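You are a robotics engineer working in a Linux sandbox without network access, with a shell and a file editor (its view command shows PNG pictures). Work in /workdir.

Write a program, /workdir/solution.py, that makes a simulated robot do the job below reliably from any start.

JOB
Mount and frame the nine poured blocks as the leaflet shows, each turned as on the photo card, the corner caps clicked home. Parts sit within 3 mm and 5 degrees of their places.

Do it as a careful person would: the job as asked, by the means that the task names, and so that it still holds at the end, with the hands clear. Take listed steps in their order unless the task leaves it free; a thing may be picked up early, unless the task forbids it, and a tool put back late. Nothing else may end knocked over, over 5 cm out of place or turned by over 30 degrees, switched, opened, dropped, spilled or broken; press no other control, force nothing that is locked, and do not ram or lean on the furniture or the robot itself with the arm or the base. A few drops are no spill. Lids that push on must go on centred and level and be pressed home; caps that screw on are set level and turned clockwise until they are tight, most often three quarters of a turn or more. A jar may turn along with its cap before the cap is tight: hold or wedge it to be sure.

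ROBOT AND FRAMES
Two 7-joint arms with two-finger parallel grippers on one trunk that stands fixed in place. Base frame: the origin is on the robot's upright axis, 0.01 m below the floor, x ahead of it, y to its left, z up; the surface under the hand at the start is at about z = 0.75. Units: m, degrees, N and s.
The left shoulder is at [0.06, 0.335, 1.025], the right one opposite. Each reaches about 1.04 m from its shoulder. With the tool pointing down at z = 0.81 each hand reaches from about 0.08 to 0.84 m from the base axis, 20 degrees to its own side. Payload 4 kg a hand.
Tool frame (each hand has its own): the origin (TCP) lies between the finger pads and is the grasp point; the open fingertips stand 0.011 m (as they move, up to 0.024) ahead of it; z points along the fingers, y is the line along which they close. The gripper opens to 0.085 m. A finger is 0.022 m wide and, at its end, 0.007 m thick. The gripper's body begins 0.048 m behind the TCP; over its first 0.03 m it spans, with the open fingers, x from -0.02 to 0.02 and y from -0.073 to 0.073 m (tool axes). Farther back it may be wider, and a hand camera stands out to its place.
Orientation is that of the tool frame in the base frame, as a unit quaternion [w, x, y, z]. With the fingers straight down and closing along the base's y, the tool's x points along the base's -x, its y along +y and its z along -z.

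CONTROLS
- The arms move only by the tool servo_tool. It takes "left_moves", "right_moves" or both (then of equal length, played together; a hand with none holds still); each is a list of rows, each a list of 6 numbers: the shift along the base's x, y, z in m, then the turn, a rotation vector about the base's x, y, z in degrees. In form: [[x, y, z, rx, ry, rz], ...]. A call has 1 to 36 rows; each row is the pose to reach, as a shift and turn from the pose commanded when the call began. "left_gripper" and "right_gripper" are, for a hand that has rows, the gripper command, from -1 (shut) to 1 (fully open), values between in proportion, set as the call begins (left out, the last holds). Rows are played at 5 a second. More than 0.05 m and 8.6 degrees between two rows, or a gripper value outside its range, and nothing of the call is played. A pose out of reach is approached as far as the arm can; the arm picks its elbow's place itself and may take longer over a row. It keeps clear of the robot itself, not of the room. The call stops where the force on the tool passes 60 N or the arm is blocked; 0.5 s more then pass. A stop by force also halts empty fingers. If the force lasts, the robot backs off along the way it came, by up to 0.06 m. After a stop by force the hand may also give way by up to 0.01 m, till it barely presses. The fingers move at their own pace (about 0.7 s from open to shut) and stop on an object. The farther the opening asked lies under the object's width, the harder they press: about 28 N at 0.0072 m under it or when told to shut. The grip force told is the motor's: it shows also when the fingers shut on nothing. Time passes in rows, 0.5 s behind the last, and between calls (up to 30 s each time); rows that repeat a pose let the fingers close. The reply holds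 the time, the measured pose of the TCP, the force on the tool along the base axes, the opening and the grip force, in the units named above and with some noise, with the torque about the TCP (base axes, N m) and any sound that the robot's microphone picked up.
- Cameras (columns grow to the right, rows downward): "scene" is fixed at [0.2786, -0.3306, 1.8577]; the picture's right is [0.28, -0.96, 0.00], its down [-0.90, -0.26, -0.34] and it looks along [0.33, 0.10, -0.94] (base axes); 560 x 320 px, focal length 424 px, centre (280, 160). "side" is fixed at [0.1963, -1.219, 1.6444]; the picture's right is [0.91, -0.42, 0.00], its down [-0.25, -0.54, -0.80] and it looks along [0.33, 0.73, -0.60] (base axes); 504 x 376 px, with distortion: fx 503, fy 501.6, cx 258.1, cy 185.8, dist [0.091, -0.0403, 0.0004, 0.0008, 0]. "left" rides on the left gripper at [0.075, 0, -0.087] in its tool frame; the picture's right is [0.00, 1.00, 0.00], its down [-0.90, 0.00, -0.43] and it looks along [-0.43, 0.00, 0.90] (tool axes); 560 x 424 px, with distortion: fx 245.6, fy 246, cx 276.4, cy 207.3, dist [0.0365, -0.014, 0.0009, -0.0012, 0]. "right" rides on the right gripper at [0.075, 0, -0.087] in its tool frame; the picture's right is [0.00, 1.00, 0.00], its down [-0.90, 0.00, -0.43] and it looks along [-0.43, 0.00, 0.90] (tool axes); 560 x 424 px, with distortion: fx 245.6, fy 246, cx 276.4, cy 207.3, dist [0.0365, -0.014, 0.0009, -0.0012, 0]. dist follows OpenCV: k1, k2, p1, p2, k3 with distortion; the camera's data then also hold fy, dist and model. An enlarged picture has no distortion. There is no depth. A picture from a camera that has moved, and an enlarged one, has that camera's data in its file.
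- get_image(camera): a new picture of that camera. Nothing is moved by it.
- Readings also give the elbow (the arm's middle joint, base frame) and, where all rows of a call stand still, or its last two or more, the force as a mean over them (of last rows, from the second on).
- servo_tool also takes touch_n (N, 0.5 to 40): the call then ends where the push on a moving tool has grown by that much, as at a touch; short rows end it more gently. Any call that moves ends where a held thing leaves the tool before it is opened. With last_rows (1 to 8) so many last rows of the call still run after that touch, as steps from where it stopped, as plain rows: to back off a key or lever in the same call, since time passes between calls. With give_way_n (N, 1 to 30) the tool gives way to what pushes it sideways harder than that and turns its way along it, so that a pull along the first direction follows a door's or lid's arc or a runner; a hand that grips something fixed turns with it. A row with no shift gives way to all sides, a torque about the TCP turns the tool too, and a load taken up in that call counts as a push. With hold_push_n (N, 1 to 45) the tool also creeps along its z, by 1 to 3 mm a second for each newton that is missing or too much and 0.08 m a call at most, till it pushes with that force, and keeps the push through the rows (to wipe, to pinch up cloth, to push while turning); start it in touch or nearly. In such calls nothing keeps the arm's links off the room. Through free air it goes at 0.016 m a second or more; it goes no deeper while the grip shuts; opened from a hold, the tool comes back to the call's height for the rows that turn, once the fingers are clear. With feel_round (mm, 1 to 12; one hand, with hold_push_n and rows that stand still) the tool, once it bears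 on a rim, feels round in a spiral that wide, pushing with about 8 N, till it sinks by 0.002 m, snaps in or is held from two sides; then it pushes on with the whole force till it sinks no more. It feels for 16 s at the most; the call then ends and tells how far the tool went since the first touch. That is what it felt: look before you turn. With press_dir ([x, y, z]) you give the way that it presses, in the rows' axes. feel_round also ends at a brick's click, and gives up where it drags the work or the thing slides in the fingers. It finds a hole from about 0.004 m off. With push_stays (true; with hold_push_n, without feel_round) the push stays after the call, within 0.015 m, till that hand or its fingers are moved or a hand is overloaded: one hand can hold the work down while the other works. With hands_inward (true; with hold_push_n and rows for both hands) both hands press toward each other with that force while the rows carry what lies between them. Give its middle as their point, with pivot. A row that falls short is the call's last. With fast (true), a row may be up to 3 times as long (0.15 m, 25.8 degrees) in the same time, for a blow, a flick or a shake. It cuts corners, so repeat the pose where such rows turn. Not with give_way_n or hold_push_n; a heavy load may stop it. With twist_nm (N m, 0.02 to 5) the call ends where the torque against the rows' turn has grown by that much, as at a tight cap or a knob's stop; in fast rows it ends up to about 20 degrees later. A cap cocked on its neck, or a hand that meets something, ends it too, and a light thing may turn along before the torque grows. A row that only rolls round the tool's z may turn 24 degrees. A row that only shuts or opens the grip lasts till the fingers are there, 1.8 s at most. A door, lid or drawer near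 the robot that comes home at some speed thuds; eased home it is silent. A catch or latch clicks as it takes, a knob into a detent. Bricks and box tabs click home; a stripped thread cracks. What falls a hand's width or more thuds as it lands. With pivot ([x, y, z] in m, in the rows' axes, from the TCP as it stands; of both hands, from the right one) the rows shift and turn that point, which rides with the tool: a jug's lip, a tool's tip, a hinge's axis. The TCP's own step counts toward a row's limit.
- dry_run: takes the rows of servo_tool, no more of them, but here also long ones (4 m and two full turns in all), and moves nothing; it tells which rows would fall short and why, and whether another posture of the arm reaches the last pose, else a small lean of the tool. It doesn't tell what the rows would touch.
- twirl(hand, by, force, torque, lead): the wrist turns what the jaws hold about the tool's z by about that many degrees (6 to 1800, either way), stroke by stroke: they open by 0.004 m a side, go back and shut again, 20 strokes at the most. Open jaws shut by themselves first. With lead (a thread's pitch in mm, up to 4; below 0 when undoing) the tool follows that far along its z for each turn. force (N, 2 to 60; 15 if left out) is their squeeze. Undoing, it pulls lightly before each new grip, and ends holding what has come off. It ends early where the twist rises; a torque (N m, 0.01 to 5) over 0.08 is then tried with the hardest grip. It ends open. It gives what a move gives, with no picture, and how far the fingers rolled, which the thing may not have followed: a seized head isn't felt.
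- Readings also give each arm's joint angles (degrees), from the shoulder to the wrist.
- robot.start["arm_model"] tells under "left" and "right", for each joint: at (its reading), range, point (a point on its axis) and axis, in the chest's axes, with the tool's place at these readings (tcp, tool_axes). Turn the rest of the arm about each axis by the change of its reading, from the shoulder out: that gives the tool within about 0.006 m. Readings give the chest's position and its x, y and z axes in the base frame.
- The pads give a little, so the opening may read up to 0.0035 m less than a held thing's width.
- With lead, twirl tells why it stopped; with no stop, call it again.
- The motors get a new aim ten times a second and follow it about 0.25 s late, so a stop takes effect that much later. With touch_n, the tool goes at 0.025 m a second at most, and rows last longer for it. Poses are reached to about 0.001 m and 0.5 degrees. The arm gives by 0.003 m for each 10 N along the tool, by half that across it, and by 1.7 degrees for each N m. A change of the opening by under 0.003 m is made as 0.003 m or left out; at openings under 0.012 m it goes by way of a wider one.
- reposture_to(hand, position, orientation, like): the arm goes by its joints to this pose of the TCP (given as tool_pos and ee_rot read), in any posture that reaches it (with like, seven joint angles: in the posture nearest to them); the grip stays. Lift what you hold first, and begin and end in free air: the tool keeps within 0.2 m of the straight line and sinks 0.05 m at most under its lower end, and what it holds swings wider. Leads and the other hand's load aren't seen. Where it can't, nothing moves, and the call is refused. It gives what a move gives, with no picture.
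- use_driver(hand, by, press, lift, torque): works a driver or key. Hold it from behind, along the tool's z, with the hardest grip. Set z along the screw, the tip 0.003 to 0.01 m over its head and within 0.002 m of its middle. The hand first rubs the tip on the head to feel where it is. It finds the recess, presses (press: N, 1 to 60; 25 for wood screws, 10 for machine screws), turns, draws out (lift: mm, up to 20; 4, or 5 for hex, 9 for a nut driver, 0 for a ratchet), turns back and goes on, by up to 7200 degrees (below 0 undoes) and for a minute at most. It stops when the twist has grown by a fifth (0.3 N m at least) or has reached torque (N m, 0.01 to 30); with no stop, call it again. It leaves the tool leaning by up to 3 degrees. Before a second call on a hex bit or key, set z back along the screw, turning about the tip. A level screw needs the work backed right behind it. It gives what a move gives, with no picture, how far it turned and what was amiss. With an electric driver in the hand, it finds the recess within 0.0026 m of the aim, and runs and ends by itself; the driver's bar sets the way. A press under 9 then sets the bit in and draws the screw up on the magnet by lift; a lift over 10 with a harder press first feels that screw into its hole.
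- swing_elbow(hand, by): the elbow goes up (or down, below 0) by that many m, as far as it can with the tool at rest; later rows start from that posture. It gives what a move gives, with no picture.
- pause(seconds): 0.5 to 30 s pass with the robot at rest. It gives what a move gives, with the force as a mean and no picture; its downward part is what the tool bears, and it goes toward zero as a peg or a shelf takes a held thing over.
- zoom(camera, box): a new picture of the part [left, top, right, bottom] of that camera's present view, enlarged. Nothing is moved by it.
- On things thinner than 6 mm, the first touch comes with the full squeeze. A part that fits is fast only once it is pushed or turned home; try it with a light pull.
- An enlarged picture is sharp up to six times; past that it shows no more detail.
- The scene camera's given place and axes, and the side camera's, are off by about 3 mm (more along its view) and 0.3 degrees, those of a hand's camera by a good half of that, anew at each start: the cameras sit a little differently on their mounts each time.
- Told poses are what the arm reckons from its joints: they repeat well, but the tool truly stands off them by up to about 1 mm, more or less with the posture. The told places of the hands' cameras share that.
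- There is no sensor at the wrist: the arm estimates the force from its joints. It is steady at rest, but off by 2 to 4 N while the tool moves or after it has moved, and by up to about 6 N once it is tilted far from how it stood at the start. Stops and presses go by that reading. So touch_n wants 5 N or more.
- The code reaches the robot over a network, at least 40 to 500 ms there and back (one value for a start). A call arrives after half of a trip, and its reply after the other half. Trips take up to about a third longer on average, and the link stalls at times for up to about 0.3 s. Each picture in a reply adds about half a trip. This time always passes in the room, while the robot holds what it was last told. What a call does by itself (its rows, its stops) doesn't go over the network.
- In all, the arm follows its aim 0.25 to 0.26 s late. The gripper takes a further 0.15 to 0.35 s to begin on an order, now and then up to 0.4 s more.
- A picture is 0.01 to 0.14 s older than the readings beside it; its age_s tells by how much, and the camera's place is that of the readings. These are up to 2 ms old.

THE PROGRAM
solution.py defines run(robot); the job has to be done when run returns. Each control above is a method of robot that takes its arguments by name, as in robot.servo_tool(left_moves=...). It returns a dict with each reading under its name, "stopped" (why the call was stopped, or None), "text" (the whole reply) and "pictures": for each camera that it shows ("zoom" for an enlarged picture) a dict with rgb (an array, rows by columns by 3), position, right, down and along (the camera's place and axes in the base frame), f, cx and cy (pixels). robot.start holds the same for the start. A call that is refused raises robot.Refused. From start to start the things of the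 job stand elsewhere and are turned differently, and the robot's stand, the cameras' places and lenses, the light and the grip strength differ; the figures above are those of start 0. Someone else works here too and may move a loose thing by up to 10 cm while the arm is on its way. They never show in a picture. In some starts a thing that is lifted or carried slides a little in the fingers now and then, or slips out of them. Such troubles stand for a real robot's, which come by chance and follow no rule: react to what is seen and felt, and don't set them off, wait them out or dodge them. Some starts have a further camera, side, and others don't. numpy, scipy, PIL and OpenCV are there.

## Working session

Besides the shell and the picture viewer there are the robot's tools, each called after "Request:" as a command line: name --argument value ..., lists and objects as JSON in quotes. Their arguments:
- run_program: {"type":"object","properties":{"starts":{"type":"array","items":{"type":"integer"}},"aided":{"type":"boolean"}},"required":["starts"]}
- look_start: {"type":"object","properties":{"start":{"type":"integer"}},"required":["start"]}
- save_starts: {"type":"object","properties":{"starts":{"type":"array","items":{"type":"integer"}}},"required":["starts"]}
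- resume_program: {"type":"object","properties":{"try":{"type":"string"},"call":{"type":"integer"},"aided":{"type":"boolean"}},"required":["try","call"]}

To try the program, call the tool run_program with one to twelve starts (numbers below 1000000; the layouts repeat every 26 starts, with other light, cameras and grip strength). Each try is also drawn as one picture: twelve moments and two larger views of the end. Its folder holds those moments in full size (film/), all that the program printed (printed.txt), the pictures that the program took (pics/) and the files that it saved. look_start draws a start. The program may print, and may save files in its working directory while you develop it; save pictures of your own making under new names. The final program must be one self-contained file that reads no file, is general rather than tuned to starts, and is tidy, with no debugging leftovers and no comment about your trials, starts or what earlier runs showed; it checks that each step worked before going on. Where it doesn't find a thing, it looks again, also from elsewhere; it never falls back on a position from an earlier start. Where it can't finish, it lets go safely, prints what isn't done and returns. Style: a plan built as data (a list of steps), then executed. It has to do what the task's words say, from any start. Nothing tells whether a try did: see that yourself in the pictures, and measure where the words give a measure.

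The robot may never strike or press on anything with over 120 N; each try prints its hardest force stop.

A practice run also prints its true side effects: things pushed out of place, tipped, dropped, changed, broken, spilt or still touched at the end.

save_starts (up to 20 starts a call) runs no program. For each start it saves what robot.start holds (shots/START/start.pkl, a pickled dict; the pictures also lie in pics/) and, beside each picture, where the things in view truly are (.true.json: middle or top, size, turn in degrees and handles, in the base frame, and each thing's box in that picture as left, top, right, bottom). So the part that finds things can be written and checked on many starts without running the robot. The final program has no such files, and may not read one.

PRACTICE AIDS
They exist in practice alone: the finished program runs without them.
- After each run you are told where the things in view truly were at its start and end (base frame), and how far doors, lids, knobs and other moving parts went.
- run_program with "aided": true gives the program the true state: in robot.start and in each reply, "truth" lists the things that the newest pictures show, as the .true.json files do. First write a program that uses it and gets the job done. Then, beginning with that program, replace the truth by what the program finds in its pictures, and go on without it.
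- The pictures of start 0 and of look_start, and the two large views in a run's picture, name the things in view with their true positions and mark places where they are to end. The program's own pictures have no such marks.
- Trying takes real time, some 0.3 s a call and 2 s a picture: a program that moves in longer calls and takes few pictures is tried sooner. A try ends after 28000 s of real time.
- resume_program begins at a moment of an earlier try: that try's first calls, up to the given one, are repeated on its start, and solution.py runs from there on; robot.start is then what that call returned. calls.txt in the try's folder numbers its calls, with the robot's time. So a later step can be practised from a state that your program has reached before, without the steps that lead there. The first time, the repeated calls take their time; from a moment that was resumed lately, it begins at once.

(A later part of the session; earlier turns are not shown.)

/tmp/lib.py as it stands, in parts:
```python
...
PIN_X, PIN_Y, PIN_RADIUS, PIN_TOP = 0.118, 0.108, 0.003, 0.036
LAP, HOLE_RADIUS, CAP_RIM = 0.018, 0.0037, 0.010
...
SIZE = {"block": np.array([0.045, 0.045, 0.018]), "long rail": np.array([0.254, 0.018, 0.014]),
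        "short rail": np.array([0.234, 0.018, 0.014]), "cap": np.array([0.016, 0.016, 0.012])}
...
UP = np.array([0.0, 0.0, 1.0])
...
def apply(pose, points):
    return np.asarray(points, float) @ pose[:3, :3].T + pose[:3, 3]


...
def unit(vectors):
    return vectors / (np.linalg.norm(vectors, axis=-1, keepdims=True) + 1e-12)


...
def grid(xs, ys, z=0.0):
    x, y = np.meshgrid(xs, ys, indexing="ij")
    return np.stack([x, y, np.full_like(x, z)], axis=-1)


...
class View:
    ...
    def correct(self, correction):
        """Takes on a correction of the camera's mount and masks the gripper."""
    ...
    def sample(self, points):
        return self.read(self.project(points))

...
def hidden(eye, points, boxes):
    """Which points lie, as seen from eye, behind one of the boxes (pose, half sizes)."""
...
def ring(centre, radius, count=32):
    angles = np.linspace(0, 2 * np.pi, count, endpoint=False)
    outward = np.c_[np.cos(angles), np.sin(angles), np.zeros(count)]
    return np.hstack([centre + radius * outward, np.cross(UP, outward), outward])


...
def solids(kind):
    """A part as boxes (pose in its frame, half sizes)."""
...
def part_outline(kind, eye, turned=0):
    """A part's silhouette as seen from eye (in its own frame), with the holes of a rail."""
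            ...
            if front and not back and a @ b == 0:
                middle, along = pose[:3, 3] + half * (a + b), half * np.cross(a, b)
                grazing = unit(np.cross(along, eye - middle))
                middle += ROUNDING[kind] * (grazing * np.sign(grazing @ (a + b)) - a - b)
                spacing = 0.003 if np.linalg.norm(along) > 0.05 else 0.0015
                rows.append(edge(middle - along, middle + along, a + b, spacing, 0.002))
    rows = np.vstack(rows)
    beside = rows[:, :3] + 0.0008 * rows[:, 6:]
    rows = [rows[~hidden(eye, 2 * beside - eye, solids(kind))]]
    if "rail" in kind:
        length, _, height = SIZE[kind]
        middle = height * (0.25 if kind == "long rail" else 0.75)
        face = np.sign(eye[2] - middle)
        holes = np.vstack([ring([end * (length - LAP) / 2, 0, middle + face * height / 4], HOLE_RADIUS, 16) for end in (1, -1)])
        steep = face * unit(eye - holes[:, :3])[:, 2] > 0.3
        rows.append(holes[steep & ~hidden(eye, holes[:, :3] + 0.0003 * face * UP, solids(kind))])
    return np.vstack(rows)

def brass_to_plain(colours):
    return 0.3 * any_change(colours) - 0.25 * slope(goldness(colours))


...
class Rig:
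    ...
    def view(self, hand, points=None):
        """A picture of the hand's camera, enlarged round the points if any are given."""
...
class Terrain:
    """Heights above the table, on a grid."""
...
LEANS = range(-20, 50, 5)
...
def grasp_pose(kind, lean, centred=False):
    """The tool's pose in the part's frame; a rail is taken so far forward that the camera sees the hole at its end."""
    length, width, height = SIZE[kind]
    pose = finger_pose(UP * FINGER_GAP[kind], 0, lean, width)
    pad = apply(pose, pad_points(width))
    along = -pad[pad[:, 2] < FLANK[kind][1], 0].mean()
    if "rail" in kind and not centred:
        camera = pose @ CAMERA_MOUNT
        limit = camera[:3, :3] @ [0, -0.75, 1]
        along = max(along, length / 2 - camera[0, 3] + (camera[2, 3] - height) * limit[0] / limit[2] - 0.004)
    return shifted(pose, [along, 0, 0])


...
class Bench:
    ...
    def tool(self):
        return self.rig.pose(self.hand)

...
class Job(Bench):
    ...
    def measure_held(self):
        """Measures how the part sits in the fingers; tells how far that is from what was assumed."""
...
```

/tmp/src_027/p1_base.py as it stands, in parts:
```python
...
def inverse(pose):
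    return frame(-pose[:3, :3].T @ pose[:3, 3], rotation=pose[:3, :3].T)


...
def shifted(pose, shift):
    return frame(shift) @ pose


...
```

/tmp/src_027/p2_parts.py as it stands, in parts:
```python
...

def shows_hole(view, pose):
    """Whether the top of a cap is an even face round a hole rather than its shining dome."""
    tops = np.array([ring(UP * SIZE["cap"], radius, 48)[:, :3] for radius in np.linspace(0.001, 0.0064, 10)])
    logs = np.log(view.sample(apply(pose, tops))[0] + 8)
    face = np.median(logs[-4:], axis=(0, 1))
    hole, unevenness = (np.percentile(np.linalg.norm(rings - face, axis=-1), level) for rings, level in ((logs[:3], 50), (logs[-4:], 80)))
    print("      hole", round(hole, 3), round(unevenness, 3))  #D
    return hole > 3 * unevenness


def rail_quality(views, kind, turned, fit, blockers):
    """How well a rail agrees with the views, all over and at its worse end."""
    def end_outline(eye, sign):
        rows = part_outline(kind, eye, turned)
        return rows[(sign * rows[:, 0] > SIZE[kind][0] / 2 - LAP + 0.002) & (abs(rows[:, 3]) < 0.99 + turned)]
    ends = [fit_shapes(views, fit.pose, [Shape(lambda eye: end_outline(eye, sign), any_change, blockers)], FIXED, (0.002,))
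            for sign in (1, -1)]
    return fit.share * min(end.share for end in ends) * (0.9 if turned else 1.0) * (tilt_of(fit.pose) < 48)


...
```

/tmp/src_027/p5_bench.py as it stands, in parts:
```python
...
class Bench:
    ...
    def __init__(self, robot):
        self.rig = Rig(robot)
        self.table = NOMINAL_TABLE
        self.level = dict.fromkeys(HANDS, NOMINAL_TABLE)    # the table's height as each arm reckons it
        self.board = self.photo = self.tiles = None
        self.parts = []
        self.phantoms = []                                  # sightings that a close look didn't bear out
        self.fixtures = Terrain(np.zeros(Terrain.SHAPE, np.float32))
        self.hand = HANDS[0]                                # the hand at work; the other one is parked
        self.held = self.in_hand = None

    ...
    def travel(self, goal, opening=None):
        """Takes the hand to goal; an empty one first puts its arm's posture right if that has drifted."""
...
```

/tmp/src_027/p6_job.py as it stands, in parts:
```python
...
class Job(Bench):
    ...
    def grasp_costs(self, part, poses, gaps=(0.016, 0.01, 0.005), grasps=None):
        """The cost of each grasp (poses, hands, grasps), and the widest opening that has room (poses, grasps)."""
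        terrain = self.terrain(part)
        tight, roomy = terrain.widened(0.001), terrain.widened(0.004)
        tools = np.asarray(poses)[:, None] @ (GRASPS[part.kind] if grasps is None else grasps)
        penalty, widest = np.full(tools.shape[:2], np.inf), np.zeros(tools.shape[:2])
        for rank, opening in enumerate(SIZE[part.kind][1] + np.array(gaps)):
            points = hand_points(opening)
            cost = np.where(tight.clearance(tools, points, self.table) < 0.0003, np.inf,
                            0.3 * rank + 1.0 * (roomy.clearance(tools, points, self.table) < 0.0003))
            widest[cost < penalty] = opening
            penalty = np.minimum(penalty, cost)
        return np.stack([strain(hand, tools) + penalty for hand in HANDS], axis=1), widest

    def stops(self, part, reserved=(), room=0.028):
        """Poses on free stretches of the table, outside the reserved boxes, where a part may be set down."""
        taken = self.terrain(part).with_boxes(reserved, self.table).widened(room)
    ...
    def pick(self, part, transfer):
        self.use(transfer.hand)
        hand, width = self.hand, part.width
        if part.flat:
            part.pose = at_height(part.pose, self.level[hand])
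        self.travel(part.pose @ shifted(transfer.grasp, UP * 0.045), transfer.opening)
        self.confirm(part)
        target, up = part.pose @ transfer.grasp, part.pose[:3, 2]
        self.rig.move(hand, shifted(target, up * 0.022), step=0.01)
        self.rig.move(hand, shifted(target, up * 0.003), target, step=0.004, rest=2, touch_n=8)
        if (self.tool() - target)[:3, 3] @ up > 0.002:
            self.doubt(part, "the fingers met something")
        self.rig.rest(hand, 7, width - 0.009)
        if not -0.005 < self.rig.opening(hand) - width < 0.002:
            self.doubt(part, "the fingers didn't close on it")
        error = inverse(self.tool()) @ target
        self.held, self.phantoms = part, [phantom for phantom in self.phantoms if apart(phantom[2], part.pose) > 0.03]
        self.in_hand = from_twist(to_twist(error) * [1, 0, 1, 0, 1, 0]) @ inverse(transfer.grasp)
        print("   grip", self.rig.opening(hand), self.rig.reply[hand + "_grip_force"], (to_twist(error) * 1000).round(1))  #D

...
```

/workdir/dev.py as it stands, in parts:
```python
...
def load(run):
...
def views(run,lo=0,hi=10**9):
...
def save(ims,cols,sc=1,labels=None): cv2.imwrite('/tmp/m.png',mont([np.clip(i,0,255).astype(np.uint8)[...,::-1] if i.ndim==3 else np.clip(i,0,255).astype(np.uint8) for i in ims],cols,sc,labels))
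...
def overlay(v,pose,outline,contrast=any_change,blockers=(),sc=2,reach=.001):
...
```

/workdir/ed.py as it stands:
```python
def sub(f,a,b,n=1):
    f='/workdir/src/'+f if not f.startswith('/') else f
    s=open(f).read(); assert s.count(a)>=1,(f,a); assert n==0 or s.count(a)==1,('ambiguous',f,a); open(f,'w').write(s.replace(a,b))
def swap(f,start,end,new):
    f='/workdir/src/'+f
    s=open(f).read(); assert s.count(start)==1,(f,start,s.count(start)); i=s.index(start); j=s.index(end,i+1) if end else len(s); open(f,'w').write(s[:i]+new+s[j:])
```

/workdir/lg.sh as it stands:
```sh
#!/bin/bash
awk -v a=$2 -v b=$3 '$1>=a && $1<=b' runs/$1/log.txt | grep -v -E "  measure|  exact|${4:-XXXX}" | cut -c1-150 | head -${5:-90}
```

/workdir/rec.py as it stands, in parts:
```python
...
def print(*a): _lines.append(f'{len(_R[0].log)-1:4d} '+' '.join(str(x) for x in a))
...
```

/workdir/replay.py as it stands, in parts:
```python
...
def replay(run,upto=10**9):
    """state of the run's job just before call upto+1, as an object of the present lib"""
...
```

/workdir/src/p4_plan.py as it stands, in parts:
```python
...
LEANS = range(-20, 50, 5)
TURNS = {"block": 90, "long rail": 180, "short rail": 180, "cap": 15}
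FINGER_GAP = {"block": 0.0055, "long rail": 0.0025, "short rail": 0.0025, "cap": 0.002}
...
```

```bash
cd /workdir && grep -h -o "hardest at [0-9]* N" runs/*/log.txt | sort | uniq -c; grep -l "hardest at" runs/*/log.txt; ./lg.sh 027_start213 322 340 XXXX 30; grep -E "^ (340|344) " runs/027_start213/log.txt | cut -c1-250; python3 - <<'E'
from replay import *
j=replay('runs/027_start213',344)
V=views('runs/027_start213',343,347)
ims=[]
for v in V:
    v.correct(j.rig.correction['left'])
    ims.append(overlay(v,v.tool@j.in_hand,lambda e:part_outline('short rail',e),sc=1))
V=views('runs/027_start213',399,400)
ims+=[v.rgb for v in V]
save(ims,2,1.3)
E
```

```text
      3 hardest at 60 N
runs/027_start211/log.txt
 322    down 0.0 -0.2 [1.1 0.2 1.4]
 327    sits 0.85 102 [-0.1 -0.4 -0.1 -0.1  0.9 -0.8]
 327 bottom rail 658.5
 327   route 0.7 left [  0.427   0.336   0.762 -80.139 -14.974   0.059] 0.034 seat
 330    confirm 0 0.92 145 [ 0.6 -0.3 -0.1 -0.2  2.3  0.4]
 333    grip 0.018 18.2 [ 0.4  0.   0.1  1.9  2.7 -1.1]
 338    board True 0.9 178 [-0.1 -1.4 -0.  -0.   0.   0.7]
 340    held 0.86 132 [ 1.5 -0.2  0.4  0.  -0.4  0.5]
 340       measure [(0.86, 132, [1.5, -0.2, 0.4, 0.0, -0.4, 0.5]), (0.84, 129, [1.7, -0.2, 0.8, -0.8, -3.2, 0.5])]
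 340    held 0.86 132 [ 1.5 -0.2  0.4  0.  -0.4  0.5]
 344       measure [(0.83, 128, [0.1, 0.3, -0.1, -0.2, 3.0, -1.1]), (0.83, 128, [0.0, 0.3, -0.3, -0.3, 4.0, -1.1])]
 344    held 0.83 128 [ 0.1  0.3 -0.1 -0.2  3.  -1.1]
```

View /tmp/m.png

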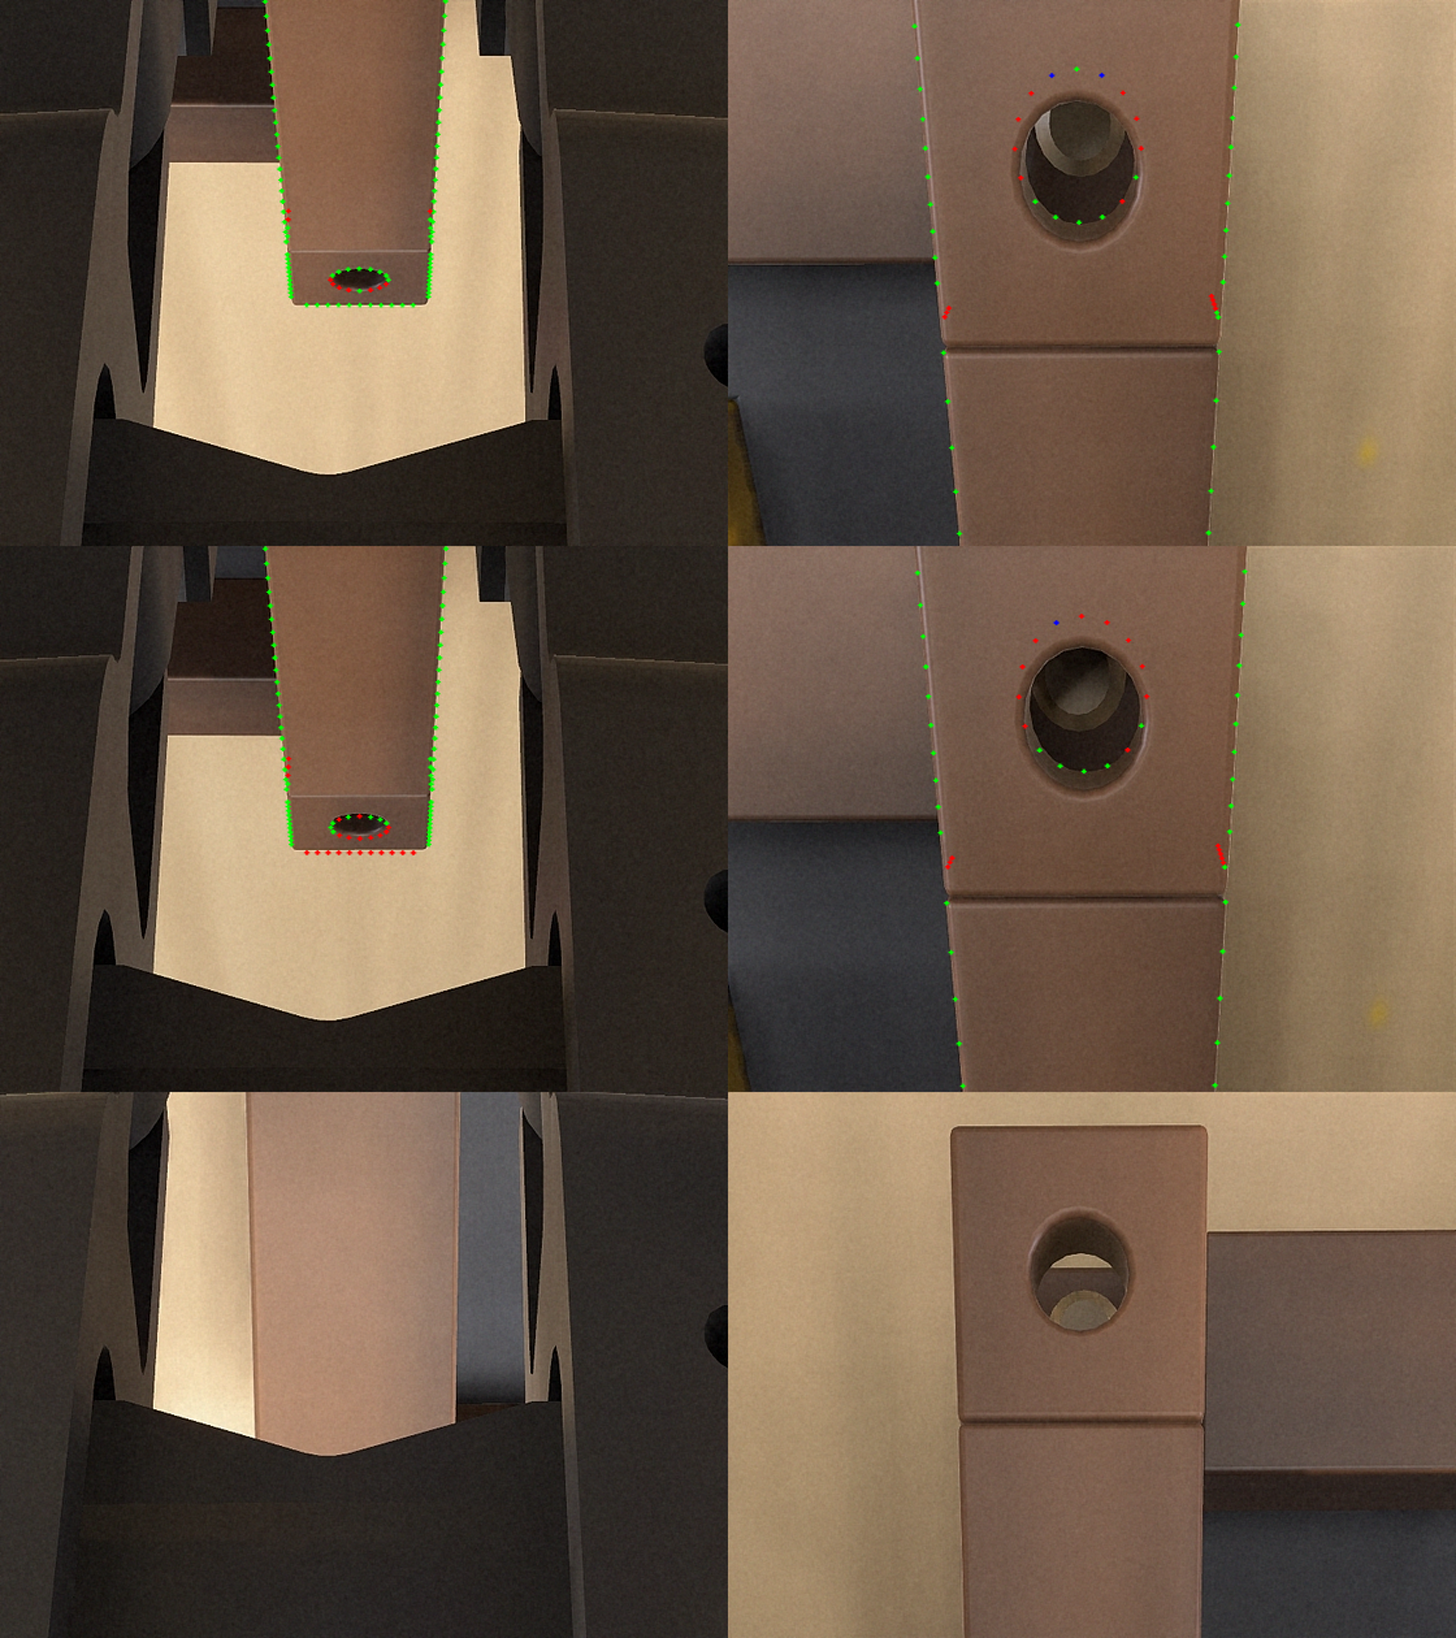

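```bash
cd /workdir && python3 - <<'E'
from ed import *
swap('p2_parts.py','def shows_hole','def rail_quality','''def shows_hole(view, pose):
    """Whether the top of a cap shows the sharp rim of its hole rather than its smooth dome."""
    centres = grid(*[np.linspace(-0.0016, 0.0016, 17)] * 2, SIZE["cap"][2]).reshape(-1, 1, 3)
    logs = [np.log(view.sample(apply(pose, centres + ring(0, PIN_RADIUS + step)[:, :3]))[0] + 8)
            for step in (-0.0006, 0.0, 0.0006, 0.0012)]
    _, rim, face = np.linalg.norm(np.diff(logs, axis=0), axis=-1)
    return np.percentile(rim - 2 * face, 65, axis=1).max() > 0.28


''')
E
python3 - <<'E'
from dev import *
for k in ('long rail','short rail'): print([(l,round(grasp_pose(k,l)[0,3],3)) for l in LEANS])
D=pickle.load(open('/tmp/caps.pkl','rb'))
for d in D: d[2].colours=d[2].rgb.astype(np.float32)
print([k for k,d in enumerate(D) if shows_hole(d[2],d[3])])
r=[]
for f in glob.glob('runs/02[3-7]*/pics/000_*t.json'):
    c=json.load(open(f)); r.append(c['cy']/c.get('fy',c['f']))
print(np.sort(r)[[0,1,2,len(r)//2,-1]],len(r))
E
```

```text
[(-20, np.float64(0.033)), (-15, np.float64(0.033)), (-10, np.float64(0.032)), (-5, np.float64(0.03)), (0, np.float64(0.028)), (5, np.float64(0.025)), (10, np.float64(0.02)), (15, np.float64(0.015)), (20, np.float64(0.008)), (25, np.float64(-0.001)), (30, np.float64(-0.007)), (35, np.float64(-0.008)), (40, np.float64(-0.008)), (45, np.float64(-0.009))]
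[(-20, np.float64(0.023)), (-15, np.float64(0.023)), (-10, np.float64(0.022)), (-5, np.float64(0.02)), (0, np.float64(0.018)), (5, np.float64(0.015)), (10, np.float64(0.01)), (15, np.float64(0.005)), (20, np.float64(-0.002)), (25, np.float64(-0.006)), (30, np.float64(-0.007)), (35, np.float64(-0.008)), (40, np.float64(-0.008)), (45, np.float64(-0.009))]
[34, 35, 71, 72, 116, 117, 150, 151, 152, 153, 154, 155, 156, 157, 158, 159, 160, 161, 162, 163, 164]
[0.843 0.843 0.843 0.843 0.843] 66
```

```bash
cd /workdir && python3 - <<'E'
from ed import *
sub('p4_plan.py','limit[0] / limit[2] - 0.004)','limit[0] / limit[2] - 0.001)')
swap('p2_parts.py','''    rows = [rows[~hidden(eye, 2 * beside - eye, solids(kind))]]''','def brass_to_plain','''    rows = rows[~hidden(eye, 2 * beside - eye, solids(kind))]
    return np.vstack([rows] + [hole_outline(kind, eye, tongue[:3, 3]) for tongue, _ in solids(kind)[1:]])


def hole_outline(kind, eye, middle):
    """The near rim of a hole in a rail's tongue, and what shows of its far rim."""
    to_face = UP * np.sign(eye[2] - middle[2]) * SIZE[kind][2] / 4
    near, far = ring(middle + to_face, HOLE_RADIUS, 16), ring(middle - to_face, HOLE_RADIUS, 16)
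    sight = unit(eye - middle)
    if abs(sight[2]) < 0.3:
        return near[:0]
    exits = far[:, :3] + sight * 2 * to_face[2] / sight[2]
    shown = np.r_[np.ones(len(near), bool), np.linalg.norm(exits - middle - to_face, axis=1) < HOLE_RADIUS - 0.0007]
    return np.vstack([near, far])[shown & ~hidden(eye, np.vstack([near[:, :3], exits]) + 0.1 * to_face, solids(kind))]


''')
E
cat > t25.py <<'E'
from replay import *
import lib
for run,calls in (('runs/027_start213',(338,342,394,398)),):
  ims=[]
  for c in calls:
    j=replay(run,c)
    V=views(run,c+1,c+2)
    j.measure_held()
    for v in V:
        v.correct(j.rig.correction[j.hand])
    ims.append(overlay(V[1],V[1].tool@j.in_hand,lambda e:part_outline(j.held.kind,e),sc=1))
save(ims,2,1.2)
E
python3 t25.py
```

```text
      measure [(0.84, 133, [0.7, -0.2, 0.4, 0.1, -2.7, 0.5]), (0.84, 133, [0.8, -0.2, 0.7, -0.9, -5.0, 0.5])]
   held 0.84 133 [ 0.7 -0.2  0.4  0.1 -2.7  0.5]
      measure [(0.83, 128, [0.1, 0.3, -0.1, -0.2, 3.0, -1.1]), (0.87, 135, [-1.2, 0.3, -0.4, -0.2, 1.2, -1.1])]
   held 0.83 128 [ 0.1  0.3 -0.1 -0.2  3.  -1.1]
   held 0.92 83 [ 0.1 -0.1  0.1  0.1  0.2  1.8]
   held 0.97 87 [ 0.5  0.3  0.1  0.1 -0.5 -1. ]
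```

View /tmp/m.png

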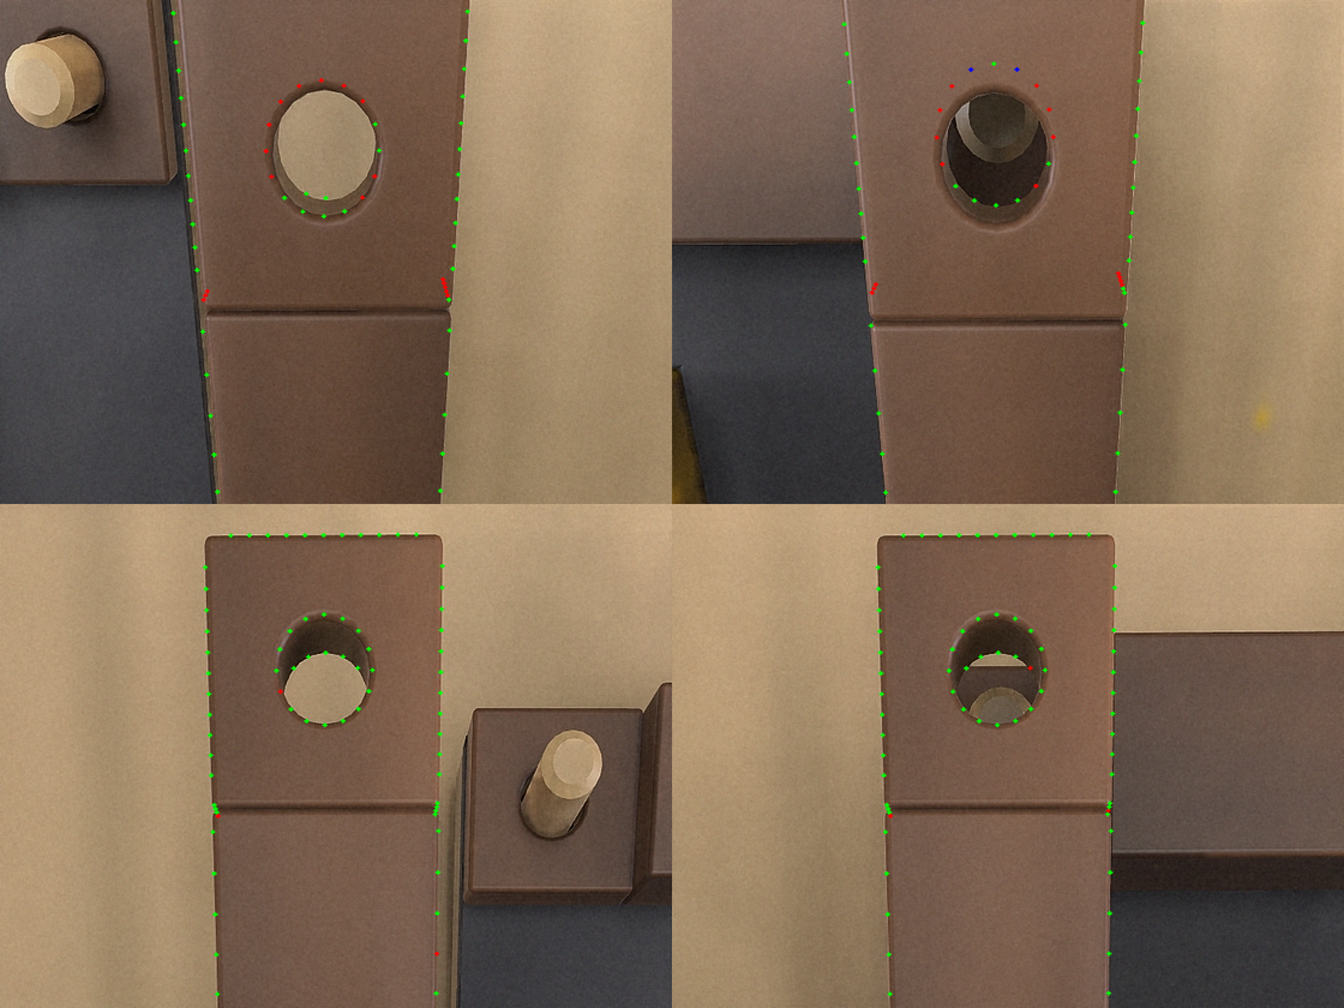

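```bash
cd /workdir && cat > t25.py <<'E'
from replay import *
import lib
for r in (0.0034,0.0035,0.0036):
  lib.HOLE_RADIUS=r; print(r)
  for run,calls in (('runs/027_start213',(338,342,394,398)),):
   for c in calls:
    j=replay(run,c)
    j.measure_held()
E
python3 t25.py | grep -v measure; grep -n HOLE_RADIUS src/*.py
```

```text
0.0034
   held 0.9 142 [ 0.4 -0.2  0.3  0.3 -3.4  0.3]
   held 0.87 135 [-0.3  0.3 -0.2 -0.2  2.  -1. ]
   held 0.9 81 [-0.  -0.1  0.1  0.1 -2.1  1.7]
   held 0.93 84 [ 0.4  0.3  0.1 -0.2 -2.8 -0.9]
0.0035
   held 0.9 142 [ 0.4 -0.2  0.3  0.1 -3.1  0.4]
   held 0.86 132 [-0.2  0.3 -0.2 -0.1  2.4 -1. ]
   held 0.92 83 [ 0.  -0.1  0.1  0.1 -1.9  1.7]
   held 0.96 86 [ 0.4  0.3  0.1 -0.  -2.5 -0.9]
0.0036
   held 0.85 135 [ 0.5 -0.2  0.4 -0.1 -2.9  0.5]
   held 0.86 133 [-0.1  0.3 -0.2 -0.1  2.7 -1.1]
   held 0.93 84 [ 0.  -0.1  0.1  0.1 -0.9  1.8]
   held 0.97 87 [ 0.4  0.3  0.1  0.2 -1.4 -1. ]
src/p1_base.py:23:LAP, HOLE_RADIUS, CAP_RIM = 0.018, 0.0037, 0.010
src/p2_parts.py:253:    near, far = ring(middle + to_face, HOLE_RADIUS, 16), ring(middle - to_face, HOLE_RADIUS, 16)
src/p2_parts.py:258:    shown = np.r_[np.ones(len(near), bool), np.linalg.norm(exits - middle - to_face, axis=1) < HOLE_RADIUS - 0.0007]
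```

```bash
cd /workdir && python3 - <<'E'
from ed import *
sub('p1_base.py','0.018, 0.0037, 0.010','0.018, 0.0035, 0.010')
sub('p5_bench.py','''        self.fixtures = Terrain(np.zeros''','''        self.tried = []                                     # the tool poses of the grasps so far
        self.fixtures = Terrain(np.zeros''')
sub('p6_job.py','''            penalty = np.minimum(penalty, cost)
''','''            penalty = np.minimum(penalty, cost)
        for earlier in self.tried:      # what didn't work is best tried another way
            change = inverse(earlier) @ tools
            penalty += 0.5 * ((np.linalg.norm(change[..., :3, 3], axis=-1) < 0.01) & (np.trace(change, 0, -2, -1) > 3.85))
''')
sub('p6_job.py','''        self.travel(part.pose @ shifted(transfer.grasp, UP * 0.045), transfer.opening)
''','''        self.tried.append(part.pose @ transfer.grasp)
        self.travel(part.pose @ shifted(transfer.grasp, UP * 0.045), transfer.opening)
''')
E
./build.sh; cp -r src /tmp/src_028
```

```text
(no output)
```

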